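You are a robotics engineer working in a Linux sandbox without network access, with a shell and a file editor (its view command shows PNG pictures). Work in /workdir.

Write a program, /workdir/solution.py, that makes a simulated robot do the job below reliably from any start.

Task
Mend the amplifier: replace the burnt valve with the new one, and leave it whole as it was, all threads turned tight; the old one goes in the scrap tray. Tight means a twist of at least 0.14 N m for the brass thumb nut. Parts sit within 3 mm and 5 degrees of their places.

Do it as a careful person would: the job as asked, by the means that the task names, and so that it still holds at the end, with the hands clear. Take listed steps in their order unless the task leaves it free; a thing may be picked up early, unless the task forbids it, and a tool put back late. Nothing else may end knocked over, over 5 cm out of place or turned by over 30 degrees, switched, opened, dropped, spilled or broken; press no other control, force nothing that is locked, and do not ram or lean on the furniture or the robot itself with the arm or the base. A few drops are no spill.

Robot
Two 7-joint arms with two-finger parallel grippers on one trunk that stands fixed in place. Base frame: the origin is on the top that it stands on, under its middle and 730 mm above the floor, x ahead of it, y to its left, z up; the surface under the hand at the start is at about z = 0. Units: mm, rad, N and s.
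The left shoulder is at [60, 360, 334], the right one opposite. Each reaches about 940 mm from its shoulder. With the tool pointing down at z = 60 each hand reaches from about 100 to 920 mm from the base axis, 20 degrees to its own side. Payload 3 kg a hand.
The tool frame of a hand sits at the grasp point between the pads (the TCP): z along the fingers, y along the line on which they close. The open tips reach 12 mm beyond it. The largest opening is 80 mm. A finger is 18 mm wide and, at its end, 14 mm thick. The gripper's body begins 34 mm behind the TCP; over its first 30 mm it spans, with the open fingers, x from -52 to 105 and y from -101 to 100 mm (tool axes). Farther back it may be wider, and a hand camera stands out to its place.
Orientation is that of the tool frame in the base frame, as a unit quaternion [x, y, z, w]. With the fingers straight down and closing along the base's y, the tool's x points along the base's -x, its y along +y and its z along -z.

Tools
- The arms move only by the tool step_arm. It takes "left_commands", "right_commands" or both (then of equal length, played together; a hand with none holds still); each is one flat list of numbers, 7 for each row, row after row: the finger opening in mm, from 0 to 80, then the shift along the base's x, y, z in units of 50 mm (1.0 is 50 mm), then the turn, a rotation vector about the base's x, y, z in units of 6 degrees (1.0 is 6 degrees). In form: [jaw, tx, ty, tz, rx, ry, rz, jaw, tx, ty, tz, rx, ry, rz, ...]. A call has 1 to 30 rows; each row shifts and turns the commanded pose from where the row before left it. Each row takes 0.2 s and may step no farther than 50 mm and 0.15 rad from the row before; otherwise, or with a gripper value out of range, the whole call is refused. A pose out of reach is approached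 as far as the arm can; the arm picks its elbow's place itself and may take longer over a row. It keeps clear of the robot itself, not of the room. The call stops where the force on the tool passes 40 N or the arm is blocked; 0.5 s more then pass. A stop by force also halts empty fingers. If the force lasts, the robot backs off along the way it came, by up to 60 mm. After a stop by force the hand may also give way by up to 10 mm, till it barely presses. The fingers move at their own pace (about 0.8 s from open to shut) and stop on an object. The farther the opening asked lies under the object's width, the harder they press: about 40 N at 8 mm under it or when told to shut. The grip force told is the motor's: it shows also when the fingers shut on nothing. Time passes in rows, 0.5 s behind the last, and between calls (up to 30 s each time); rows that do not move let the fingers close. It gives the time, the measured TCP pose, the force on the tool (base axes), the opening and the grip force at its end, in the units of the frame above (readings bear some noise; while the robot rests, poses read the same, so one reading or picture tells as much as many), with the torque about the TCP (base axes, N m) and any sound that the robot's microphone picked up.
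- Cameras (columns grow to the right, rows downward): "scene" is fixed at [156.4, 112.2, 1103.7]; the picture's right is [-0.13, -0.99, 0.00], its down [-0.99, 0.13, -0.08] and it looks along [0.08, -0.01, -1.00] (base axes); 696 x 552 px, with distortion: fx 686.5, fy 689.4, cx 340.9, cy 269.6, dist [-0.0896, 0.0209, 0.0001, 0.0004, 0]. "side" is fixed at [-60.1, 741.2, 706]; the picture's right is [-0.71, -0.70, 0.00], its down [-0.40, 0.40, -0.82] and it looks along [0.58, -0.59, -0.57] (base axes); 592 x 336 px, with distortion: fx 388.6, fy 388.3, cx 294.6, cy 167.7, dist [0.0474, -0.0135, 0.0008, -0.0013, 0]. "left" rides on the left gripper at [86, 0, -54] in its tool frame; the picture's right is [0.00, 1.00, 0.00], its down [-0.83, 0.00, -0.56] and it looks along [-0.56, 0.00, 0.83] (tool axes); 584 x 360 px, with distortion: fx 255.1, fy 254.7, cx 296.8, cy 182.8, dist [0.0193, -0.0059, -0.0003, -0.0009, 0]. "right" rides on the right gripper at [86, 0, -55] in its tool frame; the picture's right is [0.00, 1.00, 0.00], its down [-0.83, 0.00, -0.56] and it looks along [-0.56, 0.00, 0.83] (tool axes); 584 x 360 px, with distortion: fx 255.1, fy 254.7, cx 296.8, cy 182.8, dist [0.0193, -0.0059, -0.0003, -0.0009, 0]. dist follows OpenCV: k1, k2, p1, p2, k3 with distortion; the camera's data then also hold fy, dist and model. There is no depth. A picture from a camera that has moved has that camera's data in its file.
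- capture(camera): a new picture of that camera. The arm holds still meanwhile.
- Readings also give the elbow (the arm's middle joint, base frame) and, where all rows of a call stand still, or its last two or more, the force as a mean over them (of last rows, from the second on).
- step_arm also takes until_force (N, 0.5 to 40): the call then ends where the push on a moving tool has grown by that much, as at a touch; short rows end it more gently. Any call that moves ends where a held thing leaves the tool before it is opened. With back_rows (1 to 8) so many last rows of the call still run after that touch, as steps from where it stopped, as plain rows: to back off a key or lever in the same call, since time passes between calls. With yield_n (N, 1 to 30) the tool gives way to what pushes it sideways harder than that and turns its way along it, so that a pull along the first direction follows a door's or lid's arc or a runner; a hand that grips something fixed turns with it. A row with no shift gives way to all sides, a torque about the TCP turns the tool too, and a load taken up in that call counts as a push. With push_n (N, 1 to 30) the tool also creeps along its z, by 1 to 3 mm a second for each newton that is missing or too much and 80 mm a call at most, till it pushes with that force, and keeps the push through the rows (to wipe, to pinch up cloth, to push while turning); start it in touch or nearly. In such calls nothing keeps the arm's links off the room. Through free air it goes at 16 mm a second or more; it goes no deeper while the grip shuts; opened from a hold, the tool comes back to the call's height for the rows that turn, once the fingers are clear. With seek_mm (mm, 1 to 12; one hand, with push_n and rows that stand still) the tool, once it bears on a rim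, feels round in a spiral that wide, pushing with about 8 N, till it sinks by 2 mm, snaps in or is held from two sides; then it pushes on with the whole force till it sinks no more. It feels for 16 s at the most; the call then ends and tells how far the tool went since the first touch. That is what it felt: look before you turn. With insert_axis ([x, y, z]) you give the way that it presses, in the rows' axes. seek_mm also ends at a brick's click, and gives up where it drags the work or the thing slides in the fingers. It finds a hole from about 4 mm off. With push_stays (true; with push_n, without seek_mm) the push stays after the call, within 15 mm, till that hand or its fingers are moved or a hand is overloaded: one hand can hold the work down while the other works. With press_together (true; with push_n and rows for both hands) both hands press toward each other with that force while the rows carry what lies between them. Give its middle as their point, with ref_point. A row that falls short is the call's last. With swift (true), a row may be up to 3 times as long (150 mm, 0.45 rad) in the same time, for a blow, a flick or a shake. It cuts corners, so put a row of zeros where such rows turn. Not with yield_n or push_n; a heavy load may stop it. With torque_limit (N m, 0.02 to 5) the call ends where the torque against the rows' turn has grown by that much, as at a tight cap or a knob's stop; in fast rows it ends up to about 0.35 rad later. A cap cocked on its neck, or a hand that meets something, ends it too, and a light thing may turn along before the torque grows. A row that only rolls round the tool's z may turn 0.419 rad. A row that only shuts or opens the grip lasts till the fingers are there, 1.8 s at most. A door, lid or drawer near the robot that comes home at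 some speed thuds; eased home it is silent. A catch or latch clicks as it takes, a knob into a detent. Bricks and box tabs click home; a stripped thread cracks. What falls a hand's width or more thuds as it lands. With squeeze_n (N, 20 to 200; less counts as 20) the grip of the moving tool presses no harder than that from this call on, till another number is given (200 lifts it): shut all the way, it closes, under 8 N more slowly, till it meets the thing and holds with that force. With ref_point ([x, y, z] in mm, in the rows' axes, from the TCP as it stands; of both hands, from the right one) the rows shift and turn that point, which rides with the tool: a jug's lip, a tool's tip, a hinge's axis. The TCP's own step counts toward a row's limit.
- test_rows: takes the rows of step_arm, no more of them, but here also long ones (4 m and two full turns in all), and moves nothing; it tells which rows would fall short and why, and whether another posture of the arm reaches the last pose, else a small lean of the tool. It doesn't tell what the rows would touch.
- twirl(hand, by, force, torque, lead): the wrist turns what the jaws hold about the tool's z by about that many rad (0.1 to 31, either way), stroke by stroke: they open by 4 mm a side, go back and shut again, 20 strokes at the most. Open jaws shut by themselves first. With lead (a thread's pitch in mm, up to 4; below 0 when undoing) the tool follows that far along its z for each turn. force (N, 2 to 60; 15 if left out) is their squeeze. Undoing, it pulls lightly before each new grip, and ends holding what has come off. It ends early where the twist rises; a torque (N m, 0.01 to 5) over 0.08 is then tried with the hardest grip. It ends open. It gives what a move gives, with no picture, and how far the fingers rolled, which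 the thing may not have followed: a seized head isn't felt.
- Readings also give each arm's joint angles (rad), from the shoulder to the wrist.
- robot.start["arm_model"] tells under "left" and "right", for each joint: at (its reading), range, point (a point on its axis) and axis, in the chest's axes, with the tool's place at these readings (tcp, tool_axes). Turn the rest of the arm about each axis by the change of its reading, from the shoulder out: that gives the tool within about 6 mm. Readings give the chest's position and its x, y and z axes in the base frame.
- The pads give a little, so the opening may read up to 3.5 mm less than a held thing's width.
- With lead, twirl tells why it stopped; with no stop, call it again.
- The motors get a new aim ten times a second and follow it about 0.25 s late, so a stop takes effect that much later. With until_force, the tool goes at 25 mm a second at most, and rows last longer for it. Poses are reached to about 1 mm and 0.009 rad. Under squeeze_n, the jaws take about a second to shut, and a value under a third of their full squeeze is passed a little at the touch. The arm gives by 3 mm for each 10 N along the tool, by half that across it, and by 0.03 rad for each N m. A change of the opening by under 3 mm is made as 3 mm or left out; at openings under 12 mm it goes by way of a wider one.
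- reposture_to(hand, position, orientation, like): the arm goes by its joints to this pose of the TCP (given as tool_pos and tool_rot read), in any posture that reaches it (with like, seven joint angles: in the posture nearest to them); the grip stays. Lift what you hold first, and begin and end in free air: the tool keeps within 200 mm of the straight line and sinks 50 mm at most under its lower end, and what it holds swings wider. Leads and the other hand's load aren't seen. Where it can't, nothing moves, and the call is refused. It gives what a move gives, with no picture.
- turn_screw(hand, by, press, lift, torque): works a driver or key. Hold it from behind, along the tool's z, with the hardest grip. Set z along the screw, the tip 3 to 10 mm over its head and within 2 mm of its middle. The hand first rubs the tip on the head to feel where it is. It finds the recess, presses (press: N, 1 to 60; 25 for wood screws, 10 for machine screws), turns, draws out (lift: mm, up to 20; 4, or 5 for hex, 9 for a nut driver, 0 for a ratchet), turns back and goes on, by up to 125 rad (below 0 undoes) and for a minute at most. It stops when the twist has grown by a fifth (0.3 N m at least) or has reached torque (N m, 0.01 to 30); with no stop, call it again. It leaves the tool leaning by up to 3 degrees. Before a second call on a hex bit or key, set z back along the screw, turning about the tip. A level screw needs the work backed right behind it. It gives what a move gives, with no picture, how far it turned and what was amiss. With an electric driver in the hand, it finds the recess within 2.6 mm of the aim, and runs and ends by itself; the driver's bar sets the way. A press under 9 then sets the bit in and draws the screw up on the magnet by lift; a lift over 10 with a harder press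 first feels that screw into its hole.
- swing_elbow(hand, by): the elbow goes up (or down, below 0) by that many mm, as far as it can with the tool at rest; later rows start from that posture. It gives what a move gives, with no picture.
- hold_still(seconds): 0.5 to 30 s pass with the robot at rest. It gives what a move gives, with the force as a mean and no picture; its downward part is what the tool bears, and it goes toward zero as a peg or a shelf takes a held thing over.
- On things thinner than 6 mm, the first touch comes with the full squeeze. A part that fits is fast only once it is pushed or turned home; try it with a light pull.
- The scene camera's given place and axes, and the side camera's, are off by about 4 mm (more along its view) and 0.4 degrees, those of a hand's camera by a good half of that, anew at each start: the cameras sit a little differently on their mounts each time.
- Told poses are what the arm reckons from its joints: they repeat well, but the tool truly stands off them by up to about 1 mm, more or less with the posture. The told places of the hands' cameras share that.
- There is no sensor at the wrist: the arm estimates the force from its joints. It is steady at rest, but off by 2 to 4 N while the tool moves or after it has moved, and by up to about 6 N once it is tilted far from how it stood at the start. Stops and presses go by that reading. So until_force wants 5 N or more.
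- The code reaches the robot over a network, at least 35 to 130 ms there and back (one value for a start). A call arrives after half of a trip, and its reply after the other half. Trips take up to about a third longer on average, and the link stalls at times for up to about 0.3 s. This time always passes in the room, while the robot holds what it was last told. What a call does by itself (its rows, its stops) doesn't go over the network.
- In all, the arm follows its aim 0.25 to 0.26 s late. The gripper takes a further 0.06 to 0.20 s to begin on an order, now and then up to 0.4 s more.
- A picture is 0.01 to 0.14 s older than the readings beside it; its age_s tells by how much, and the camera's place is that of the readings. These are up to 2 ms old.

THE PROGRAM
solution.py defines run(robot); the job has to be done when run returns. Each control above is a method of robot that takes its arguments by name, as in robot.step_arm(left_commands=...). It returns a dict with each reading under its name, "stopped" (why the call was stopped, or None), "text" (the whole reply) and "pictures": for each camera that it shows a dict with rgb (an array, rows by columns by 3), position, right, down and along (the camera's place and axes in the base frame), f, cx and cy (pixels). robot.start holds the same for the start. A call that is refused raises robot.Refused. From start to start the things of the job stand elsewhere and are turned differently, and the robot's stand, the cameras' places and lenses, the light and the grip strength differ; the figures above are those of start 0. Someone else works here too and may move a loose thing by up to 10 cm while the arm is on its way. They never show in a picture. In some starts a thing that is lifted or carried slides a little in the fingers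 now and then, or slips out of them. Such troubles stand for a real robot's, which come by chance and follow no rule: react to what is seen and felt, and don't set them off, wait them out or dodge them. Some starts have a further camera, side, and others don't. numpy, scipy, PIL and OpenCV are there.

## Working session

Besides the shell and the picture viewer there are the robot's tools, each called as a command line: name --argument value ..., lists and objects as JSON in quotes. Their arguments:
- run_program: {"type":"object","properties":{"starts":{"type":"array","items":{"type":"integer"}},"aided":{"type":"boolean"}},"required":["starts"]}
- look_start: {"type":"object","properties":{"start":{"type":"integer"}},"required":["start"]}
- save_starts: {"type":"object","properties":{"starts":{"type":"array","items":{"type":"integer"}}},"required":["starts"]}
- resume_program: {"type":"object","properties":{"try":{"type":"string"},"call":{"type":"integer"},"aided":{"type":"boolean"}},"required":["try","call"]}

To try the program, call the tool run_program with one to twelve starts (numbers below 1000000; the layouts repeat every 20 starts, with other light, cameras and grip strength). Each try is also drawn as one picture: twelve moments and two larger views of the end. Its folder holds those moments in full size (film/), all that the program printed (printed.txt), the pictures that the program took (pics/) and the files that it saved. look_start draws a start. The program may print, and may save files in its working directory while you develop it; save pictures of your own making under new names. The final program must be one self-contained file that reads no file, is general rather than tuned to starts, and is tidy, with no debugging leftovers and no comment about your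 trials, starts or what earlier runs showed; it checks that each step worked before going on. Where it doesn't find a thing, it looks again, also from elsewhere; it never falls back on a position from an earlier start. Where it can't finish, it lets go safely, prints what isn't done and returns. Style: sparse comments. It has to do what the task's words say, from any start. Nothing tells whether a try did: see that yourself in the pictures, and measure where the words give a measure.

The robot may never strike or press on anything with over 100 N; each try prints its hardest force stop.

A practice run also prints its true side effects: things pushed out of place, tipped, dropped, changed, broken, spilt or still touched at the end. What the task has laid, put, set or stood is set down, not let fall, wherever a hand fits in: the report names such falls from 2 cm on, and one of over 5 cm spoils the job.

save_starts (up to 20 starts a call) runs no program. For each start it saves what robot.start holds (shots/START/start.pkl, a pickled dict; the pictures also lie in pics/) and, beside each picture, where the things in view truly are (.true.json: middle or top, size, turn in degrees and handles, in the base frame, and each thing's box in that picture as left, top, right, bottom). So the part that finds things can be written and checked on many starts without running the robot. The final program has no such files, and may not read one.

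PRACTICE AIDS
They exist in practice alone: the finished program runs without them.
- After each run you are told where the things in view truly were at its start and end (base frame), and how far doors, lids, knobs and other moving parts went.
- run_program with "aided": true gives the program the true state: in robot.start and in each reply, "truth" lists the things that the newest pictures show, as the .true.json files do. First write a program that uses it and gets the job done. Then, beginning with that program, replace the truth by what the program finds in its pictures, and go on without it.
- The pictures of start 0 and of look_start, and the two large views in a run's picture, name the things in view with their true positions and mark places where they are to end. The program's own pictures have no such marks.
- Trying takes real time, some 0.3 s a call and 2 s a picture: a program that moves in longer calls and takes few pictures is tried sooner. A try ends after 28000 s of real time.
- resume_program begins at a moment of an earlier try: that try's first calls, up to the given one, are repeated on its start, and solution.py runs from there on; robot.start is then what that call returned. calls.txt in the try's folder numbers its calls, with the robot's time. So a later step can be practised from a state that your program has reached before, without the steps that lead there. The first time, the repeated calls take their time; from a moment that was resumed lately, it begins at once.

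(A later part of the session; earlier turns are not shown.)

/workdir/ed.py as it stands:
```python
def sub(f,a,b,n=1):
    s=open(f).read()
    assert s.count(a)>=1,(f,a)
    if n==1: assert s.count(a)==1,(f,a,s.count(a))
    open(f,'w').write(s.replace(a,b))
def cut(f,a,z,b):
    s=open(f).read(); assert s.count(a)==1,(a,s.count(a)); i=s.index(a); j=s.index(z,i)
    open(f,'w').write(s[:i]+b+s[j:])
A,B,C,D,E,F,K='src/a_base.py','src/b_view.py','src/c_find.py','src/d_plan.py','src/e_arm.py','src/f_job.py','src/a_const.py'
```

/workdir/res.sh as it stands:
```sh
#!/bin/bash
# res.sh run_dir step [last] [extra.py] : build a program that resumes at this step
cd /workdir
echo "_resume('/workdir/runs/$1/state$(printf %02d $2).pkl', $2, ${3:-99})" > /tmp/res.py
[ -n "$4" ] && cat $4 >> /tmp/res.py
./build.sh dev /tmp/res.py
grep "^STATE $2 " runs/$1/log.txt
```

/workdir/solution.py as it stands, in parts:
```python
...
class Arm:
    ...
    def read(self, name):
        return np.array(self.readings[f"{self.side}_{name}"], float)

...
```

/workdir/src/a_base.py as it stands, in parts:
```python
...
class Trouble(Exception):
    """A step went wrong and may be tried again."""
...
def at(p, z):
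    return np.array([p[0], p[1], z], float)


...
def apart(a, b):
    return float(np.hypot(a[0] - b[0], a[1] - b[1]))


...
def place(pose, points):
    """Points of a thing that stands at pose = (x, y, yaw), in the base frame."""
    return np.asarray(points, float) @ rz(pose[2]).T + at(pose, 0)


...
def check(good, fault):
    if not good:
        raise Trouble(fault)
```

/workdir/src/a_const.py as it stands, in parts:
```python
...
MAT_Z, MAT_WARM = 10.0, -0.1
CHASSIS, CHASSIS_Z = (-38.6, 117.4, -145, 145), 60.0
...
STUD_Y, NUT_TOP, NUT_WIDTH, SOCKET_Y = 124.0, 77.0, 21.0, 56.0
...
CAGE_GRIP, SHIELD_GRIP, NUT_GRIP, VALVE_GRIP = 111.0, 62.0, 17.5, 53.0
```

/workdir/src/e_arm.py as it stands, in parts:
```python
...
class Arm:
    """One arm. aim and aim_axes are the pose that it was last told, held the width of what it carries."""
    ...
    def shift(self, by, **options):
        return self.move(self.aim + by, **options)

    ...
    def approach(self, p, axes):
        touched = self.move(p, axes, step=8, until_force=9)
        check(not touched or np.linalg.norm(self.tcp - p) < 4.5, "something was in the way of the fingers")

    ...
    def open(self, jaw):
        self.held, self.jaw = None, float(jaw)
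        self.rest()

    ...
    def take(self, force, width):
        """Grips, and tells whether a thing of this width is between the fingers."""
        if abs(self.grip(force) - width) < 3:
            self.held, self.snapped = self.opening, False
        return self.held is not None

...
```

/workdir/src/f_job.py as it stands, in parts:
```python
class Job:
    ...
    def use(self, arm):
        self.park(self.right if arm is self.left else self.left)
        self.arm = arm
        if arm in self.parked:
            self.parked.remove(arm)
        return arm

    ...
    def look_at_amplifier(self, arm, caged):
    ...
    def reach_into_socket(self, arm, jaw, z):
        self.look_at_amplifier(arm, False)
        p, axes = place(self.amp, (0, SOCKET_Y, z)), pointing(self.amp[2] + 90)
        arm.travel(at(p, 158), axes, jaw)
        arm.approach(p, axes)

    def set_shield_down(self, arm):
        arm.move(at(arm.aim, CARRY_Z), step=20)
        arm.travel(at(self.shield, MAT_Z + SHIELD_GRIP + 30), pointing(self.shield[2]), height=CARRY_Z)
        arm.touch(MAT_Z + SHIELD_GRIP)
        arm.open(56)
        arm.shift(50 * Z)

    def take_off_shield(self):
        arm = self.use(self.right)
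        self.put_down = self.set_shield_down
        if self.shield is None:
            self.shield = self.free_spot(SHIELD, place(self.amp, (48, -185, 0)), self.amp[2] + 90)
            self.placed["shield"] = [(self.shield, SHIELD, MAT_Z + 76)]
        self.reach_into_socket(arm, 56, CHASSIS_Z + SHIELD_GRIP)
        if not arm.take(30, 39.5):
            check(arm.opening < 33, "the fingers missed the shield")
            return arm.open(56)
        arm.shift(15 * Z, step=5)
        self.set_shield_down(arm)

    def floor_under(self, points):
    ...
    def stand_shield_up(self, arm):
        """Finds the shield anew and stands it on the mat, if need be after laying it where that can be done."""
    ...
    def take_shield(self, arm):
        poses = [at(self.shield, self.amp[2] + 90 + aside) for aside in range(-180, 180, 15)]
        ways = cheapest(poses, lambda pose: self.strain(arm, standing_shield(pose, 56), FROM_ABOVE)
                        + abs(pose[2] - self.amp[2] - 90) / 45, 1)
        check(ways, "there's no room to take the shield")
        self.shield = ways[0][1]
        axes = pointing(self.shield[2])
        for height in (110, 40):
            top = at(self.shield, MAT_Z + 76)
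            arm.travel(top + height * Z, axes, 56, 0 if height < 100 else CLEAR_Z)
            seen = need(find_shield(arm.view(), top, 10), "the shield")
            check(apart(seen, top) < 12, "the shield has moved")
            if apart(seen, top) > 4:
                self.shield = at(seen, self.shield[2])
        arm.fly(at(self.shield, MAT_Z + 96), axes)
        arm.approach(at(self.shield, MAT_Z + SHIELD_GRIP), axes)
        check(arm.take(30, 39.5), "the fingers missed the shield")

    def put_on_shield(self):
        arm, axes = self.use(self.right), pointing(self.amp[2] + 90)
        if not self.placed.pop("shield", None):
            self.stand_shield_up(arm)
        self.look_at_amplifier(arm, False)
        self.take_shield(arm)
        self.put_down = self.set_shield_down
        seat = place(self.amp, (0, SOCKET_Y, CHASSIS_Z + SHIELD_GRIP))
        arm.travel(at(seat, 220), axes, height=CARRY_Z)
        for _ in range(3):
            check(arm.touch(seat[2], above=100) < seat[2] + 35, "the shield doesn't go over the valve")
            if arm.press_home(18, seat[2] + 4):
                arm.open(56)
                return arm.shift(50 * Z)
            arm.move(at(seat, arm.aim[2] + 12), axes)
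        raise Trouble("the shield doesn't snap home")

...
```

```bash
cd /workdir; cat > t.py <<'E'
from ed import *
sub(F,'''        self.reach_into_socket(arm, 56, CHASSIS_Z + SHIELD_GRIP)
        if not arm.take(30, 39.5):
            check(arm.opening < 33, "the fingers missed the shield")
            return arm.open(56)
        arm.shift(15 * Z, step=5)
        self.set_shield_down(arm)
''','''        if self.pull_shield(arm):
            self.set_shield_down(arm)
''')
sub(F,'''    def take_off_shield(self):
        arm = self.use(self.right)
        self.put_down = self.set_shield_down
''','''    def pull_shield(self, arm):
        """Pulls the shield loose from the socket. Tells whether it was there."""
        self.reach_into_socket(arm, 56, CHASSIS_Z + SHIELD_GRIP)
        if not arm.take(30, 39.5):
            check(arm.opening < 33, "the fingers missed the shield")
            arm.open(56)
            return False
        self.put_down = self.set_shield_down
        arm.shift(15 * Z, step=5)
        return True

    def take_off_shield(self):
        arm = self.use(self.right)
''')
sub(F,'''        if not self.placed.pop("shield", None):
            self.stand_shield_up(arm)
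        self.look_at_amplifier(arm, False)
        self.take_shield(arm)
        self.put_down = self.set_shield_down
''','''        lost_over_valve = apart(arm.tcp, place(self.amp, SOCKET_Y * Y)) < 25
        if not (lost_over_valve and self.pull_shield(arm)):
            if not self.placed.pop("shield", None):
                self.stand_shield_up(arm)
            self.look_at_amplifier(arm, False)
            self.take_shield(arm)
''')
sub(F,'''        arm.approach(at(self.shield, MAT_Z + SHIELD_GRIP), axes)
''','''        arm.approach(at(self.shield, MAT_Z + SHIELD_GRIP), axes)
        self.put_down = self.set_shield_down
''')
E
python t.py; cat > /tmp/inj4.py <<'E'
_done = set()
_t = Arm.touch
def _t2(self, z, above=24, below=6):
    if above == 100 and not _done:
        _done.add(1); self.open(60); raise Trouble('test drop')
    return _t(self, z, above, below)
Arm.touch = _t2
E
./res.sh 063_start1000 7 9 /tmp/inj4.py
```

```text
1672 solution.py
STATE 7 call 278
```

resume_program --try "063_start1000" --call 278 --aided true

```text
start 1000: the program ran to its end; ended at 514 s after 57 calls; force stops 0; side effects: none; picture: runs/068_start1000/film.png
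truly, at the start (base frame, mm): valve cage middle [352.0, 125.0, 117.0], turned -90.0 degrees; new valve middle [389.0, 397.0, 25.0], turned -123.0 degrees; output valve middle [352.0, 125.0, 93.0], turned -90.0 degrees; rectifier valve middle [352.0, 69.0, 90.0], turned -90.0 degrees; valve shield middle [352.0, 181.0, 98.0], turned -90.0 degrees; brass thumb nut middle [352.0, 249.0, 70.0], turned -90.0 degrees; brass thumb nut middle [352.0, 1.0, 70.0], turned -90.0 degrees; scrap tray top [440.0, -165.0, 14.0], turned -90.0 degrees; leaflet middle [604.0, 125.0, 143.0], turned -90.0 degrees; scrap tray middle [440.0, -165.0, 24.0], turned -90.0 degrees; amplifier chassis middle [385.0, 125.0, 66.0], turned -90.0 degrees; blue job board middle [440.0, 125.0, 13.0], turned -90.0 degrees
truly, at the end (base frame, mm): valve cage middle [353.0, 125.0, 117.0], turned -90.0 degrees; new valve middle [353.0, 181.0, 87.0], turned -90.0 degrees; output valve middle [353.0, 125.0, 93.0], turned -90.0 degrees; rectifier valve middle [353.0, 69.0, 90.0], turned -90.0 degrees; valve shield middle [353.0, 181.0, 98.0], turned -91.0 degrees; brass thumb nut middle [383.0, 258.0, 67.0], turned 178.0 degrees; brass thumb nut middle [382.0, -8.0, 67.0], turned -91.0 degrees; burnt valve middle [438.0, -174.0, 28.0], turned -152.0 degrees; scrap tray top [440.0, -165.0, 14.0], turned -90.0 degrees
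! 296 ['put_on_shield'] test drop
```

```bash
cd /workdir && cat build.sh && ./build.sh final && wc -l solution.py && awk 'length>126' solution.py | head && grep -n -i "dbg\|debug\|truth\|pickle\|open(" solution.py | head -20; python -c "import ast;ast.parse(open('solution.py').read())"
```

```text
#!/bin/bash
# build.sh dev [extra.py] | final
cd /workdir
python - <<'P'
import glob
parts=[open(f).read().strip('\n') for f in sorted(glob.glob('src/[a-z]_*.py'))]
open('solution.py','w').write('\n\n\n'.join(parts)+'\n')
P
if [ "$1" = dev ]; then cat dbg.py >> solution.py; [ -n "$2" ] && cat $2 >> solution.py; fi
python -m py_compile solution.py && wc -l solution.py
1546 solution.py
1546 solution.py
775:    def open(self, jaw):
919:        arm.open(32)
935:        arm.open(32)
944:        arm.open(24)
963:        arm.open(28)
986:            arm.open(32)
1019:                return arm.open(32)
1021:            arm.open(32)
1038:        arm.open(32)
1043:            arm.open(32)
1063:        arm.open(40)
1082:            arm.open(48)
1124:                arm.open(40)
1140:        arm.open(56)
1148:            arm.open(56)
1256:                arm.open(56)
1269:            arm.open(44)
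1284:                arm.open(50)
1369:        arm.open(arm.opening + 17)
1422:        arm.open(50)
```

```bash
cd /workdir && sed -n 1,420p solution.py
```

```text
"""Replaces the burnt valve of the amplifier. Lengths in mm, angles in degrees."""
import contextlib
import itertools
import re

import cv2
import numpy as np
from scipy import ndimage
from scipy.optimize import least_squares
from scipy.spatial.transform import Rotation

X, Y, Z = np.eye(3)
DOWN = np.diag([-1.0, 1.0, -1.0])


class Trouble(Exception):
    """A step went wrong and may be tried again."""


class Knock(Trouble):
    """An arm ran into something."""


class OutOfReach(Trouble):
    """An arm can't go on in its posture."""


def turn(axis, angle):
    return Rotation.from_rotvec(np.radians(angle) * axis).as_matrix()


def rz(angle):
    return turn(Z, angle)


def ry(angle):
    return turn(Y, angle)


def pointing(yaw, lean=0):
    """Tool axes: fingers down, the hand leaning toward the bearing yaw."""
    return rz(yaw) @ ry(lean) @ DOWN


def wrap(angle):
    return (angle + 180) % 360 - 180


def at(p, z):
    return np.array([p[0], p[1], z], float)


def unit(v):
    return v / np.linalg.norm(v, axis=-1, keepdims=True)


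def apart(a, b):
    return float(np.hypot(a[0] - b[0], a[1] - b[1]))


def bearing(v):
    return float(np.degrees(np.arctan2(v[1], v[0])))


def place(pose, points):
    """Points of a thing that stands at pose = (x, y, yaw), in the base frame."""
    return np.asarray(points, float) @ rz(pose[2]).T + at(pose, 0)


def agreed(sightings):
    """The place that both views show, or None."""
    return sightings[0] if all(p is not None for p in sightings) and apart(*sightings) < 3 else None


def need(thing, what):
    if thing is None:
        raise Trouble(f"{what} wasn't found")
    return thing


def check(good, fault):
    if not good:
        raise Trouble(fault)


FINGER_PARTS = ([(-2, 13), (16, 13), (16, -12), (-2, -12)], [(-2, -8), (17, -8), (34, -36), (-2, -36)])
CAMERA, CAMERA_LEAN = np.array([86, 0, -54.5]), 34
CELL = 2.0
CLEAR_Z, CARRY_Z = 266.0, 235.0

# Boxes are (x0, x1, y0, y1) or, if round, (x, y, radius) in a thing's own axes.
# The amplifier's origin is under the middle of its cage.
MAT_Z, MAT_WARM = 10.0, -0.1
CHASSIS, CHASSIS_Z = (-38.6, 117.4, -145, 145), 60.0
FITTINGS = [((54, 112, -45, 126), 122), ((84.5, -97, 17.5), 113), ((0, -56, 16), 134), ((0, 0, 18), 140),
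            ((-53, -37, -135, -20), 50)]
STUDS_AND_NUTS = [(box, 76) for end in (1, -1) for box in ((0, 124 * end, 6), (30, 131 * end, 14))]
CAGE_BODY, CAGE_FOOT, HANDLE = ((-28, 28, -90, 90), 154), (-28, 28, -138, 138), (-7, 7, -36, 36)
PARKED_CAGE_Z = CAGE_BODY[1] - CHASSIS_Z + MAT_Z
STUD_Y, NUT_TOP, NUT_WIDTH, SOCKET_Y = 124.0, 77.0, 21.0, 56.0
TIGHT = 0.22
TRAY, TRAY_Z = (-50, 50, -65, 65), 38.0
BLOCK, BLOCK_Z = (-22, 22, -22, 22), 26.0
VALVE_Z, BASE_RADIUS = 25.0, 16.0
SHIELD, WALL = (-20, 20, -20, 20), (0, 1000, -2000, 2000)

# Heights of the TCP, with the part standing on the mat or the chassis.
CAGE_GRIP, SHIELD_GRIP, NUT_GRIP, VALVE_GRIP = 111.0, 62.0, 17.5, 53.0


class View:
    """A picture of a hand camera, with the pose and opening of that hand."""

    def __init__(self, picture, tcp, axes, opening, offset, balance):
        self.rgb = (picture["rgb"] * balance).astype(np.float32)
        self.tcp, self.tool, self.opening = tcp, axes, opening
        self.eye = np.array(picture["position"], float) + axes @ offset
        self.axes = Rotation.from_matrix([picture[k] for k in ("right", "down", "along")]).as_matrix()
        self.focal = np.array([picture["f"], picture.get("fy", picture["f"])])
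        self.centre = np.array([picture["cx"], picture["cy"]])
        self.dist = np.array(picture.get("dist", np.zeros(5)), float)
        r, g, b = np.moveaxis(cv2.GaussianBlur(self.rgb, (0, 0), 0.8), 2, 0) + 6
        self.grey = (r + g + b) / 3
        self.light = np.log(self.grey)
        self.warm = (r - b) / (r + b)
        self.red = (r - g) / (r + g)
        self.free = np.pad(np.ones(np.array(self.grey.shape) - 2, np.float32), 1)
        for side in (1, -1):
            for part in FINGER_PARTS:
                self.hide([(x, side * (opening / 2 + y), z) for x in (-11, 11) for y, z in part])

    def hide(self, corners):
        """Leaves out what lies behind these corners, given in tool axes."""
        cv2.fillConvexPoly(self.free, cv2.convexHull(self.project(self.from_tool(corners)).astype(np.int32)), 0)
        return self

    def mat_grey(self):
        return np.median(self.grey[self.warm <= max(MAT_WARM, self.warm.min())])

    def from_tool(self, points):
        return np.asarray(points, float) @ self.tool.T + self.tcp

    def project(self, points):
        p = (np.asarray(points, float) - self.eye) @ self.axes.T
        xy = np.clip(p[..., :2] / np.maximum(p[..., 2:], 1), -2, 2)
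        x, y, (k1, k2, p1, p2, k3) = xy[..., 0], xy[..., 1], self.dist
        r = x * x + y * y
        bend = 1 + r * (k1 + r * (k2 + r * k3))
        u = x * bend + 2 * p1 * x * y + p2 * (r + 2 * x * x)
        v = y * bend + 2 * p2 * x * y + p1 * (r + 2 * y * y)
        return np.stack([u, v], -1) * self.focal + self.centre

    @staticmethod
    def pixels(image, uv):
        return ndimage.map_coordinates(image, [uv[..., 1], uv[..., 0]], order=1)

    def sample(self, image, points):
        """Values of the image at these points; nan where they are out of sight."""
        uv = self.project(points)
        return np.where(self.pixels(self.free, uv) > 0.99, self.pixels(image, uv), np.nan)


def segment(a, b, step=3.0):
    """Pairs of near points along an edge that is brighter on its left, as the camera sees it."""
    a, b = np.array(a, float), np.array(b, float)
    count = max(2, int(np.linalg.norm(b - a) / step))
    points = a + (b - a) * (np.arange(count)[:, None] + 0.5) / count
    return np.stack([points, points + 0.2 * unit(b - a)], 1)


def rectangle(x0, x1, y0, y1, z, step=3.0, corner=0.0):
    c = corner
    return np.concatenate([segment((x0 + c, y0, z), (x1 - c, y0, z), step), segment((x1, y0 + c, z), (x1, y1 - c, z), step),
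                           segment((x1 - c, y1, z), (x0 + c, y1, z), step), segment((x0, y1 - c, z), (x0, y0 + c, z), step)])


def ring(radius, z, count=48):
    a = np.linspace(0, 2 * np.pi, count, endpoint=False)[:, None] + [0, 0.01]
    return np.stack([radius * np.cos(a), radius * np.sin(a), z + 0 * a], -1)


def fit_edges(view, image, outline, guess, reaches, contrast, spread=None, masked=True):
    """Fits outline(x) to the edges of the image. Returns x and the share of it that lies on an edge."""
    x = guess = np.array(guess, float)
    pull = np.zeros(len(x)) if spread is None else 1 / np.array(spread, float)
    for reach in reaches:
        uv = view.project(outline(x))
        normal = unit(uv[:, 1] - uv[:, 0])[:, ::-1] * [1, -1]
        steps = np.arange(-reach - 1, reach + 1.01, 0.5)
        line = uv[:, :1] + steps[:, None] * normal[:, None]
        profile = view.pixels(image, line)
        slope = profile[:, 4:] - profile[:, :-4]
        best = np.argmax(slope[:, 1:-1] * (1 - 0.4 * (steps[3:-3] / reach) ** 2), 1) + 1
        a, b, c = (slope[np.arange(len(best)), best + k] for k in (-1, 0, 1))
        shift = steps[best + 2] + 0.25 * np.clip((a - c) / np.minimum(a - 2 * b + c, -1e-6), -2, 2)
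        seen = view.pixels(view.free if masked else np.ones_like(image), line).min(1) > 0.99
        good = seen & (b > contrast)
        if good.sum() < 2 * len(x) + 2:
            return x, 0.0
        found, normal = (uv[:, 0] + shift[:, None] * normal)[good], normal[good]

        def misfit(x):
            return ((view.project(outline(x)[good, 0]) - found) * normal).sum(1)

        x = least_squares(lambda d: np.r_[misfit(x + d), (x + d - guess) * pull], 0 * x,
                          loss="cauchy", f_scale=max(0.5, reach / 4), max_nfev=25).x + x
    return x, float((np.abs(misfit(x)) < 1).sum() / max(seen.sum(), 0.4 * len(seen)))


def camera_offset(view):
    """How far the camera truly sits off its told place (tool axes), from the borders of the finger pads."""
    a, b = view.opening / 2 + 9.4, view.opening / 2 + 8.0
    borders = np.concatenate([segment((9.2, a, 6), (9.2, a, -4), 0.7), segment((7, b, -5.6), (-4, b, -5.6), 0.7),
                              segment((9.2, -a, -4), (9.2, -a, 6), 0.7), segment((-4, -b, -5.6), (7, -b, -5.6), 0.7)])
    span = np.arange(-9.0, 9.1)
    trials = np.stack(np.meshgrid(span, span, span), -1).reshape(-1, 1, 3)
    points = borders[::3, 0]
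    outward = 0.9 * np.sign(points[:, 1:2]) * Y
    finger, pad = (view.pixels(view.light, view.project(view.from_tool(points + s * outward - trials))) for s in (1, -1))
    guess = trials[np.argmax(np.minimum(finger - pad, 0.6).mean(1)), 0]
    return fit_edges(view, view.grey, lambda d: view.from_tool(borders - d), guess, (3, 2), 4, masked=False)


def white_balance(view):
    """Gains that make the white fingers grey."""
    spots = [(9.2, side * (view.opening / 2 + y), z) for side in (1, -1) for y in (10.8, 11.6) for z in range(-3, 6)]
    uv = view.project(view.from_tool(spots))
    colours = np.stack([view.pixels(view.rgb[..., k], uv) for k in range(3)], -1)
    colour = colours[np.argsort(colours.max(1))[:len(colours) // 2]].mean(0)
    return colour.mean() / colour


def grid(x, y, z=0.0):
    return np.stack(np.meshgrid(x, y, z, indexing="ij"), -1)[:, :, 0]


def beyond(pose, box, points):
    """How far the points lie outside this box of a thing at this pose."""
    x, y, _ = np.moveaxis((points - at(pose, 0)) @ rz(pose[2]), -1, 0)
    if len(box) == 3:
        return np.hypot(x - box[0], y - box[1]) - box[2]
    return np.max([box[0] - x, x - box[1], box[2] - y, y - box[3]], 0)


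def climb(score, x, steps, rounds=5):
    moves = np.stack(np.meshgrid(*[np.arange(-2, 3)] * len(x)), -1).reshape(-1, len(x)) * steps
    for k in range(rounds):
        trials = x + moves / 2 ** k
        scores = score(trials)
        x = trials[np.argmax(scores)]
    return x, float(scores.max())


class Ground:
    """The bench from above, put together from several views."""

    points = grid(np.arange(100, 760, CELL), np.arange(-600, 800, CELL))

    def __init__(self, views):
        self.views = views
        warm = self.warmth(MAT_Z)
        self.mat = ndimage.binary_opening((warm < MAT_WARM).any(0))
        self.thing = np.isfinite(warm).any(0) & ~self.mat
        self.on_mat = np.zeros(self.mat.shape, np.uint8)
        wide = cv2.findNonZero(ndimage.binary_opening(self.mat, iterations=5).astype(np.uint8))
        if wide is not None:
            cv2.fillConvexPoly(self.on_mat, cv2.convexHull(wide), 1)
        self.on_mat = self.on_mat > 0

    def warmth(self, z):
        return np.array([view.sample(view.warm, self.points + z * Z) for view in self.views])

    def coloured(self, low, high, z):
        """1 where the views show such a warmth at height z, -1 where they show another, 0 out of sight."""
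        warm = self.warmth(z)
        return np.isfinite(warm).any(0) * np.where(((warm < low) | (warm > high)).any(0), -1.0, 1.0)

    def match(self, evidence, box, yaws, least, band=12):
        """The pose at which the evidence is high inside the box and low around it, or None."""
        span = np.arange(0, np.abs(box).max() * 1.5 + band, CELL)
        span = np.r_[-span[:0:-1], span]
        best, pose = least, None
        for yaw in yaws:
            out = beyond((0, 0, yaw), box, grid(span, span))
            inner, outer = out < 0, (out > 0) & (out < band)
            fit = cv2.filter2D(evidence, -1, inner / inner.sum() - outer / outer.sum(), borderType=cv2.BORDER_CONSTANT) / 2
            if fit.max() > best:
                best, pose = fit.max(), at(self.points.reshape(-1, 3)[fit.argmax()], yaw)
        return pose

    def fitting(self, bare, box, yaw, margin):
        span = np.arange(0, np.abs(box).max() * 1.5 + margin, CELL)
        span = np.r_[-span[:0:-1], span]
        outline = (beyond((0, 0, yaw), box, grid(span, span)) < margin).astype(np.uint8)
        return cv2.erode(bare.astype(np.uint8), outline, borderValue=0) > 0

    def covers(self, points):
        cells = np.clip(((points - self.points[0, 0])[:, :2] / CELL).astype(int), 0, np.array(self.mat.shape) - 1)
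        return self.on_mat[cells[:, 0], cells[:, 1]].all()

    def far_edge(self):
        return self.points[self.on_mat, 0].max()

    def leaflet(self, amp):
        """The leaflet that leans behind the amplifier, as a stair of (pose, box, top)."""
        behind = ndimage.binary_opening(self.thing & self.on_mat & (self.points[..., 0] > amp[0] + 140), iterations=12)
        if not behind.any():
            return []
        x, y, _ = self.points[behind].T
        x0, foot = x.min(), y[x < x.min() + 50]
        y0, y1 = foot.min(), foot.max()
        return [((0, 0, 0), (x0 + x, x0 + 250, y0, y1), MAT_Z + 1.4 * (x + 20)) for x in range(0, 200, 20)]

    def amplifier(self):
        return self.match(self.thing * 1.0 - self.mat, (-51, 127, -147, 147), range(-45, 46, 3), 0.6)

    def tray(self):
        return self.match(self.coloured(0.35, 1, TRAY_Z), TRAY, range(-90, 90, 6), 0.45)

    def block(self):
        return self.match(self.coloured(0.14, 0.4, BLOCK_Z), BLOCK, range(-45, 45, 9), 0.45, band=8)


def fit_chassis(view, pose, caged):
    """The amplifier's pose from the edges of its chassis as seen from above it, or None."""
    edges = rectangle(*CHASSIS, CHASSIS_Z, step=2, corner=7)
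    top = place(pose, edges[:, :1])
    rays = top + np.linspace(0, 110, 23)[:, None] * (view.eye - top) / (view.eye[2] - CHASSIS_Z)
    hidden = [(beyond(pose, box, rays) < 5) & (rays[..., 2] < z + 3) for box, z in FITTINGS + [CAGE_BODY] * caged]
    edges = edges[~np.any(hidden, (0, 2))]
    pose, share = fit_edges(view, view.grey, lambda x: place(x, edges), pose, (9, 5, 2.5, 2), 10, spread=(8, 8, 3))
    return pose if share > 0.5 else None


def find_disc(view, image, near, radius, reach, contrast):
    """The middle of a level disc at the height of near that stands out in the image, or None."""
    span = np.arange(-reach, reach + 0.1, radius / 6)
    centres = near + grid(span, span).reshape(-1, 1, 3)
    inner, outer = (view.sample(image, centres + ring(share * radius, 0, 16)[:, 0]) for share in (0.75, 1.35))
    score = np.nan_to_num(np.clip(inner - outer, -3 * contrast, 3 * contrast)).mean(1)
    guess = centres[np.argmax(score - 1e-4 * contrast * np.linalg.norm(centres[:, 0] - near, axis=1)), 0]
    pixel = np.linalg.norm(near - view.eye) / view.focal[0]
    reaches = max(3, 0.35 * radius / pixel), 3, 2
    for start in (guess, near):
        x, share = fit_edges(view, image, lambda x: ring(x[2], near[2]) + at(x, 0), at(start, radius), reaches, contrast)
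        if share > 0.5 and abs(x[2] - radius) < 0.16 * radius + 0.8 * pixel:
            return at(x, near[2])
    return None


def find_nut(view, near, reach):
    return find_disc(view, view.warm, near, 11.0, reach, 0.05)


def find_valve(view, near, reach, avoid=None):
    """The pose of the new valve as it lies on the mat; its yaw points from the pins to the glass."""
    red = np.clip((view.red - 0.11) / 0.12, 0, 1)
    metal = np.clip(1.4 - np.abs(view.warm - 0.05) / 0.14, 0, 1)
    around = np.radians([-70, -40, 0, 40, 70])
    parts = [(red, 1, [(t, 15 * np.sin(a), 15 * np.cos(a)) for t in (-26.5, -23, -19, -15, -11.5) for a in around]),
             (red, -0.5, [(t, s, 0) for t in (-26, -19, -12) for s in (-17.5, 17.5)]),
             (red, -0.5, [(-8, 14 * np.sin(a), 14 * np.cos(a)) for a in around[1:4]]),
             (metal, 0.8, [(t, 0, 0) for t in (4, 10, 16, 22)] + [(t, s, 0) for t in (26, 30) for s in (-8, 0, 8)]),
             (metal, -0.6, [(t, s, 0) for t in (8, 16, 22, 26, 30) for s in (-13.5, 13.5)])]

    def score(poses):
        angle = np.radians(poses[:, 2])
        along = np.stack([np.cos(angle), np.sin(angle), 0 * angle], 1)
        centre = poses * [1, 1, 0] + VALVE_Z * Z
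        across = unit(np.cross(along, view.eye - centre))
        frame = np.stack([along, across, np.cross(across, along)], 1)
        return sum(weight * np.nan_to_num(view.sample(image, centre[:, None] + np.array(spots) @ frame), nan=0.4).mean(1)
                   for image, weight, spots in parts)

    span = np.arange(-reach - 35, reach + 35, CELL)
    points = at(near, VALVE_Z) + grid(span, span)
    labels, count = ndimage.label(ndimage.binary_closing(view.sample(red, points) > 0.5, iterations=2))
    best, pose = 1.15, None
    for label in range(1, count + 1):
        blob = points[labels == label]
        if 200 < len(blob) * CELL ** 2 < 4000 and (avoid is None or beyond(avoid, TRAY, blob.mean(0)) > 0):
            bases = blob.mean(0) + grid(np.arange(-16, 17, 4), np.arange(-16, 17, 4)).reshape(-1, 3)
            trials = np.concatenate([(bases + 19 * rz(yaw)[:, 0]) * [1, 1, 0] + yaw * Z for yaw in range(0, 360, 10)])
            x, fit = climb(score, trials[np.argmax(score(trials))], (2, 2, 4), 4)
            if fit > best:
                best, pose = fit, x
    return pose


def shows_valve(view, pose):
    """Whether the red base of the lying valve is still at this pose."""
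    around = np.radians([-50, -25, 0, 25, 50])
    spots = [(t, 15 * np.sin(a), VALVE_Z + 15 * np.cos(a)) for t in (-25, -19, -13) for a in around]
    return (view.sample(view.red, place(pose, spots)) > 0.17).mean() >= 0.6


def find_cage(view, near, reach):
    """The rough pose of the cage as it stands on the mat, or None."""
    ground = Ground([view])
    evidence = ground.coloured(MAT_WARM, 0.15, PARKED_CAGE_Z)
    evidence[view.sample(view.grey, ground.points + PARKED_CAGE_Z * Z) > 1.8 * view.mat_grey()] = -1
    pose = ground.match(evidence, CAGE_BODY[0], range(-90, 90, 3), 0.45)
    if pose is None or apart(pose, near) > reach:
        return None
    return at(pose, near[2] + wrap(2 * (pose[2] - near[2])) / 2)


def fit_cage(view, near):
    """The pose of the cage from its sides and its handle as seen from close above, or None."""
    pose, top = find_cage(view, near, 30), PARKED_CAGE_Z
    if pose is None:
        return None
    sides = np.concatenate([segment((27, -80, top), (27, 80, top)), segment((-27, 80, top), (-27, -80, top))])
    steel = -np.abs(view.warm)
    pose, share = fit_edges(view, steel, lambda x: place(x, sides), pose, (12, 6, 3, 2), 0.05, spread=(20, 5, 10))
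    handle = rectangle(-4.4, 4.4, -29, 34, top + 20, step=1.2, corner=1)
    along, _ = fit_edges(view, view.light, lambda y: place(pose, handle + y * Y), [0], (20, 8, 3), 0.15)
    return at(place(pose, along * Y), pose[2]) if share > 0.5 else None
```

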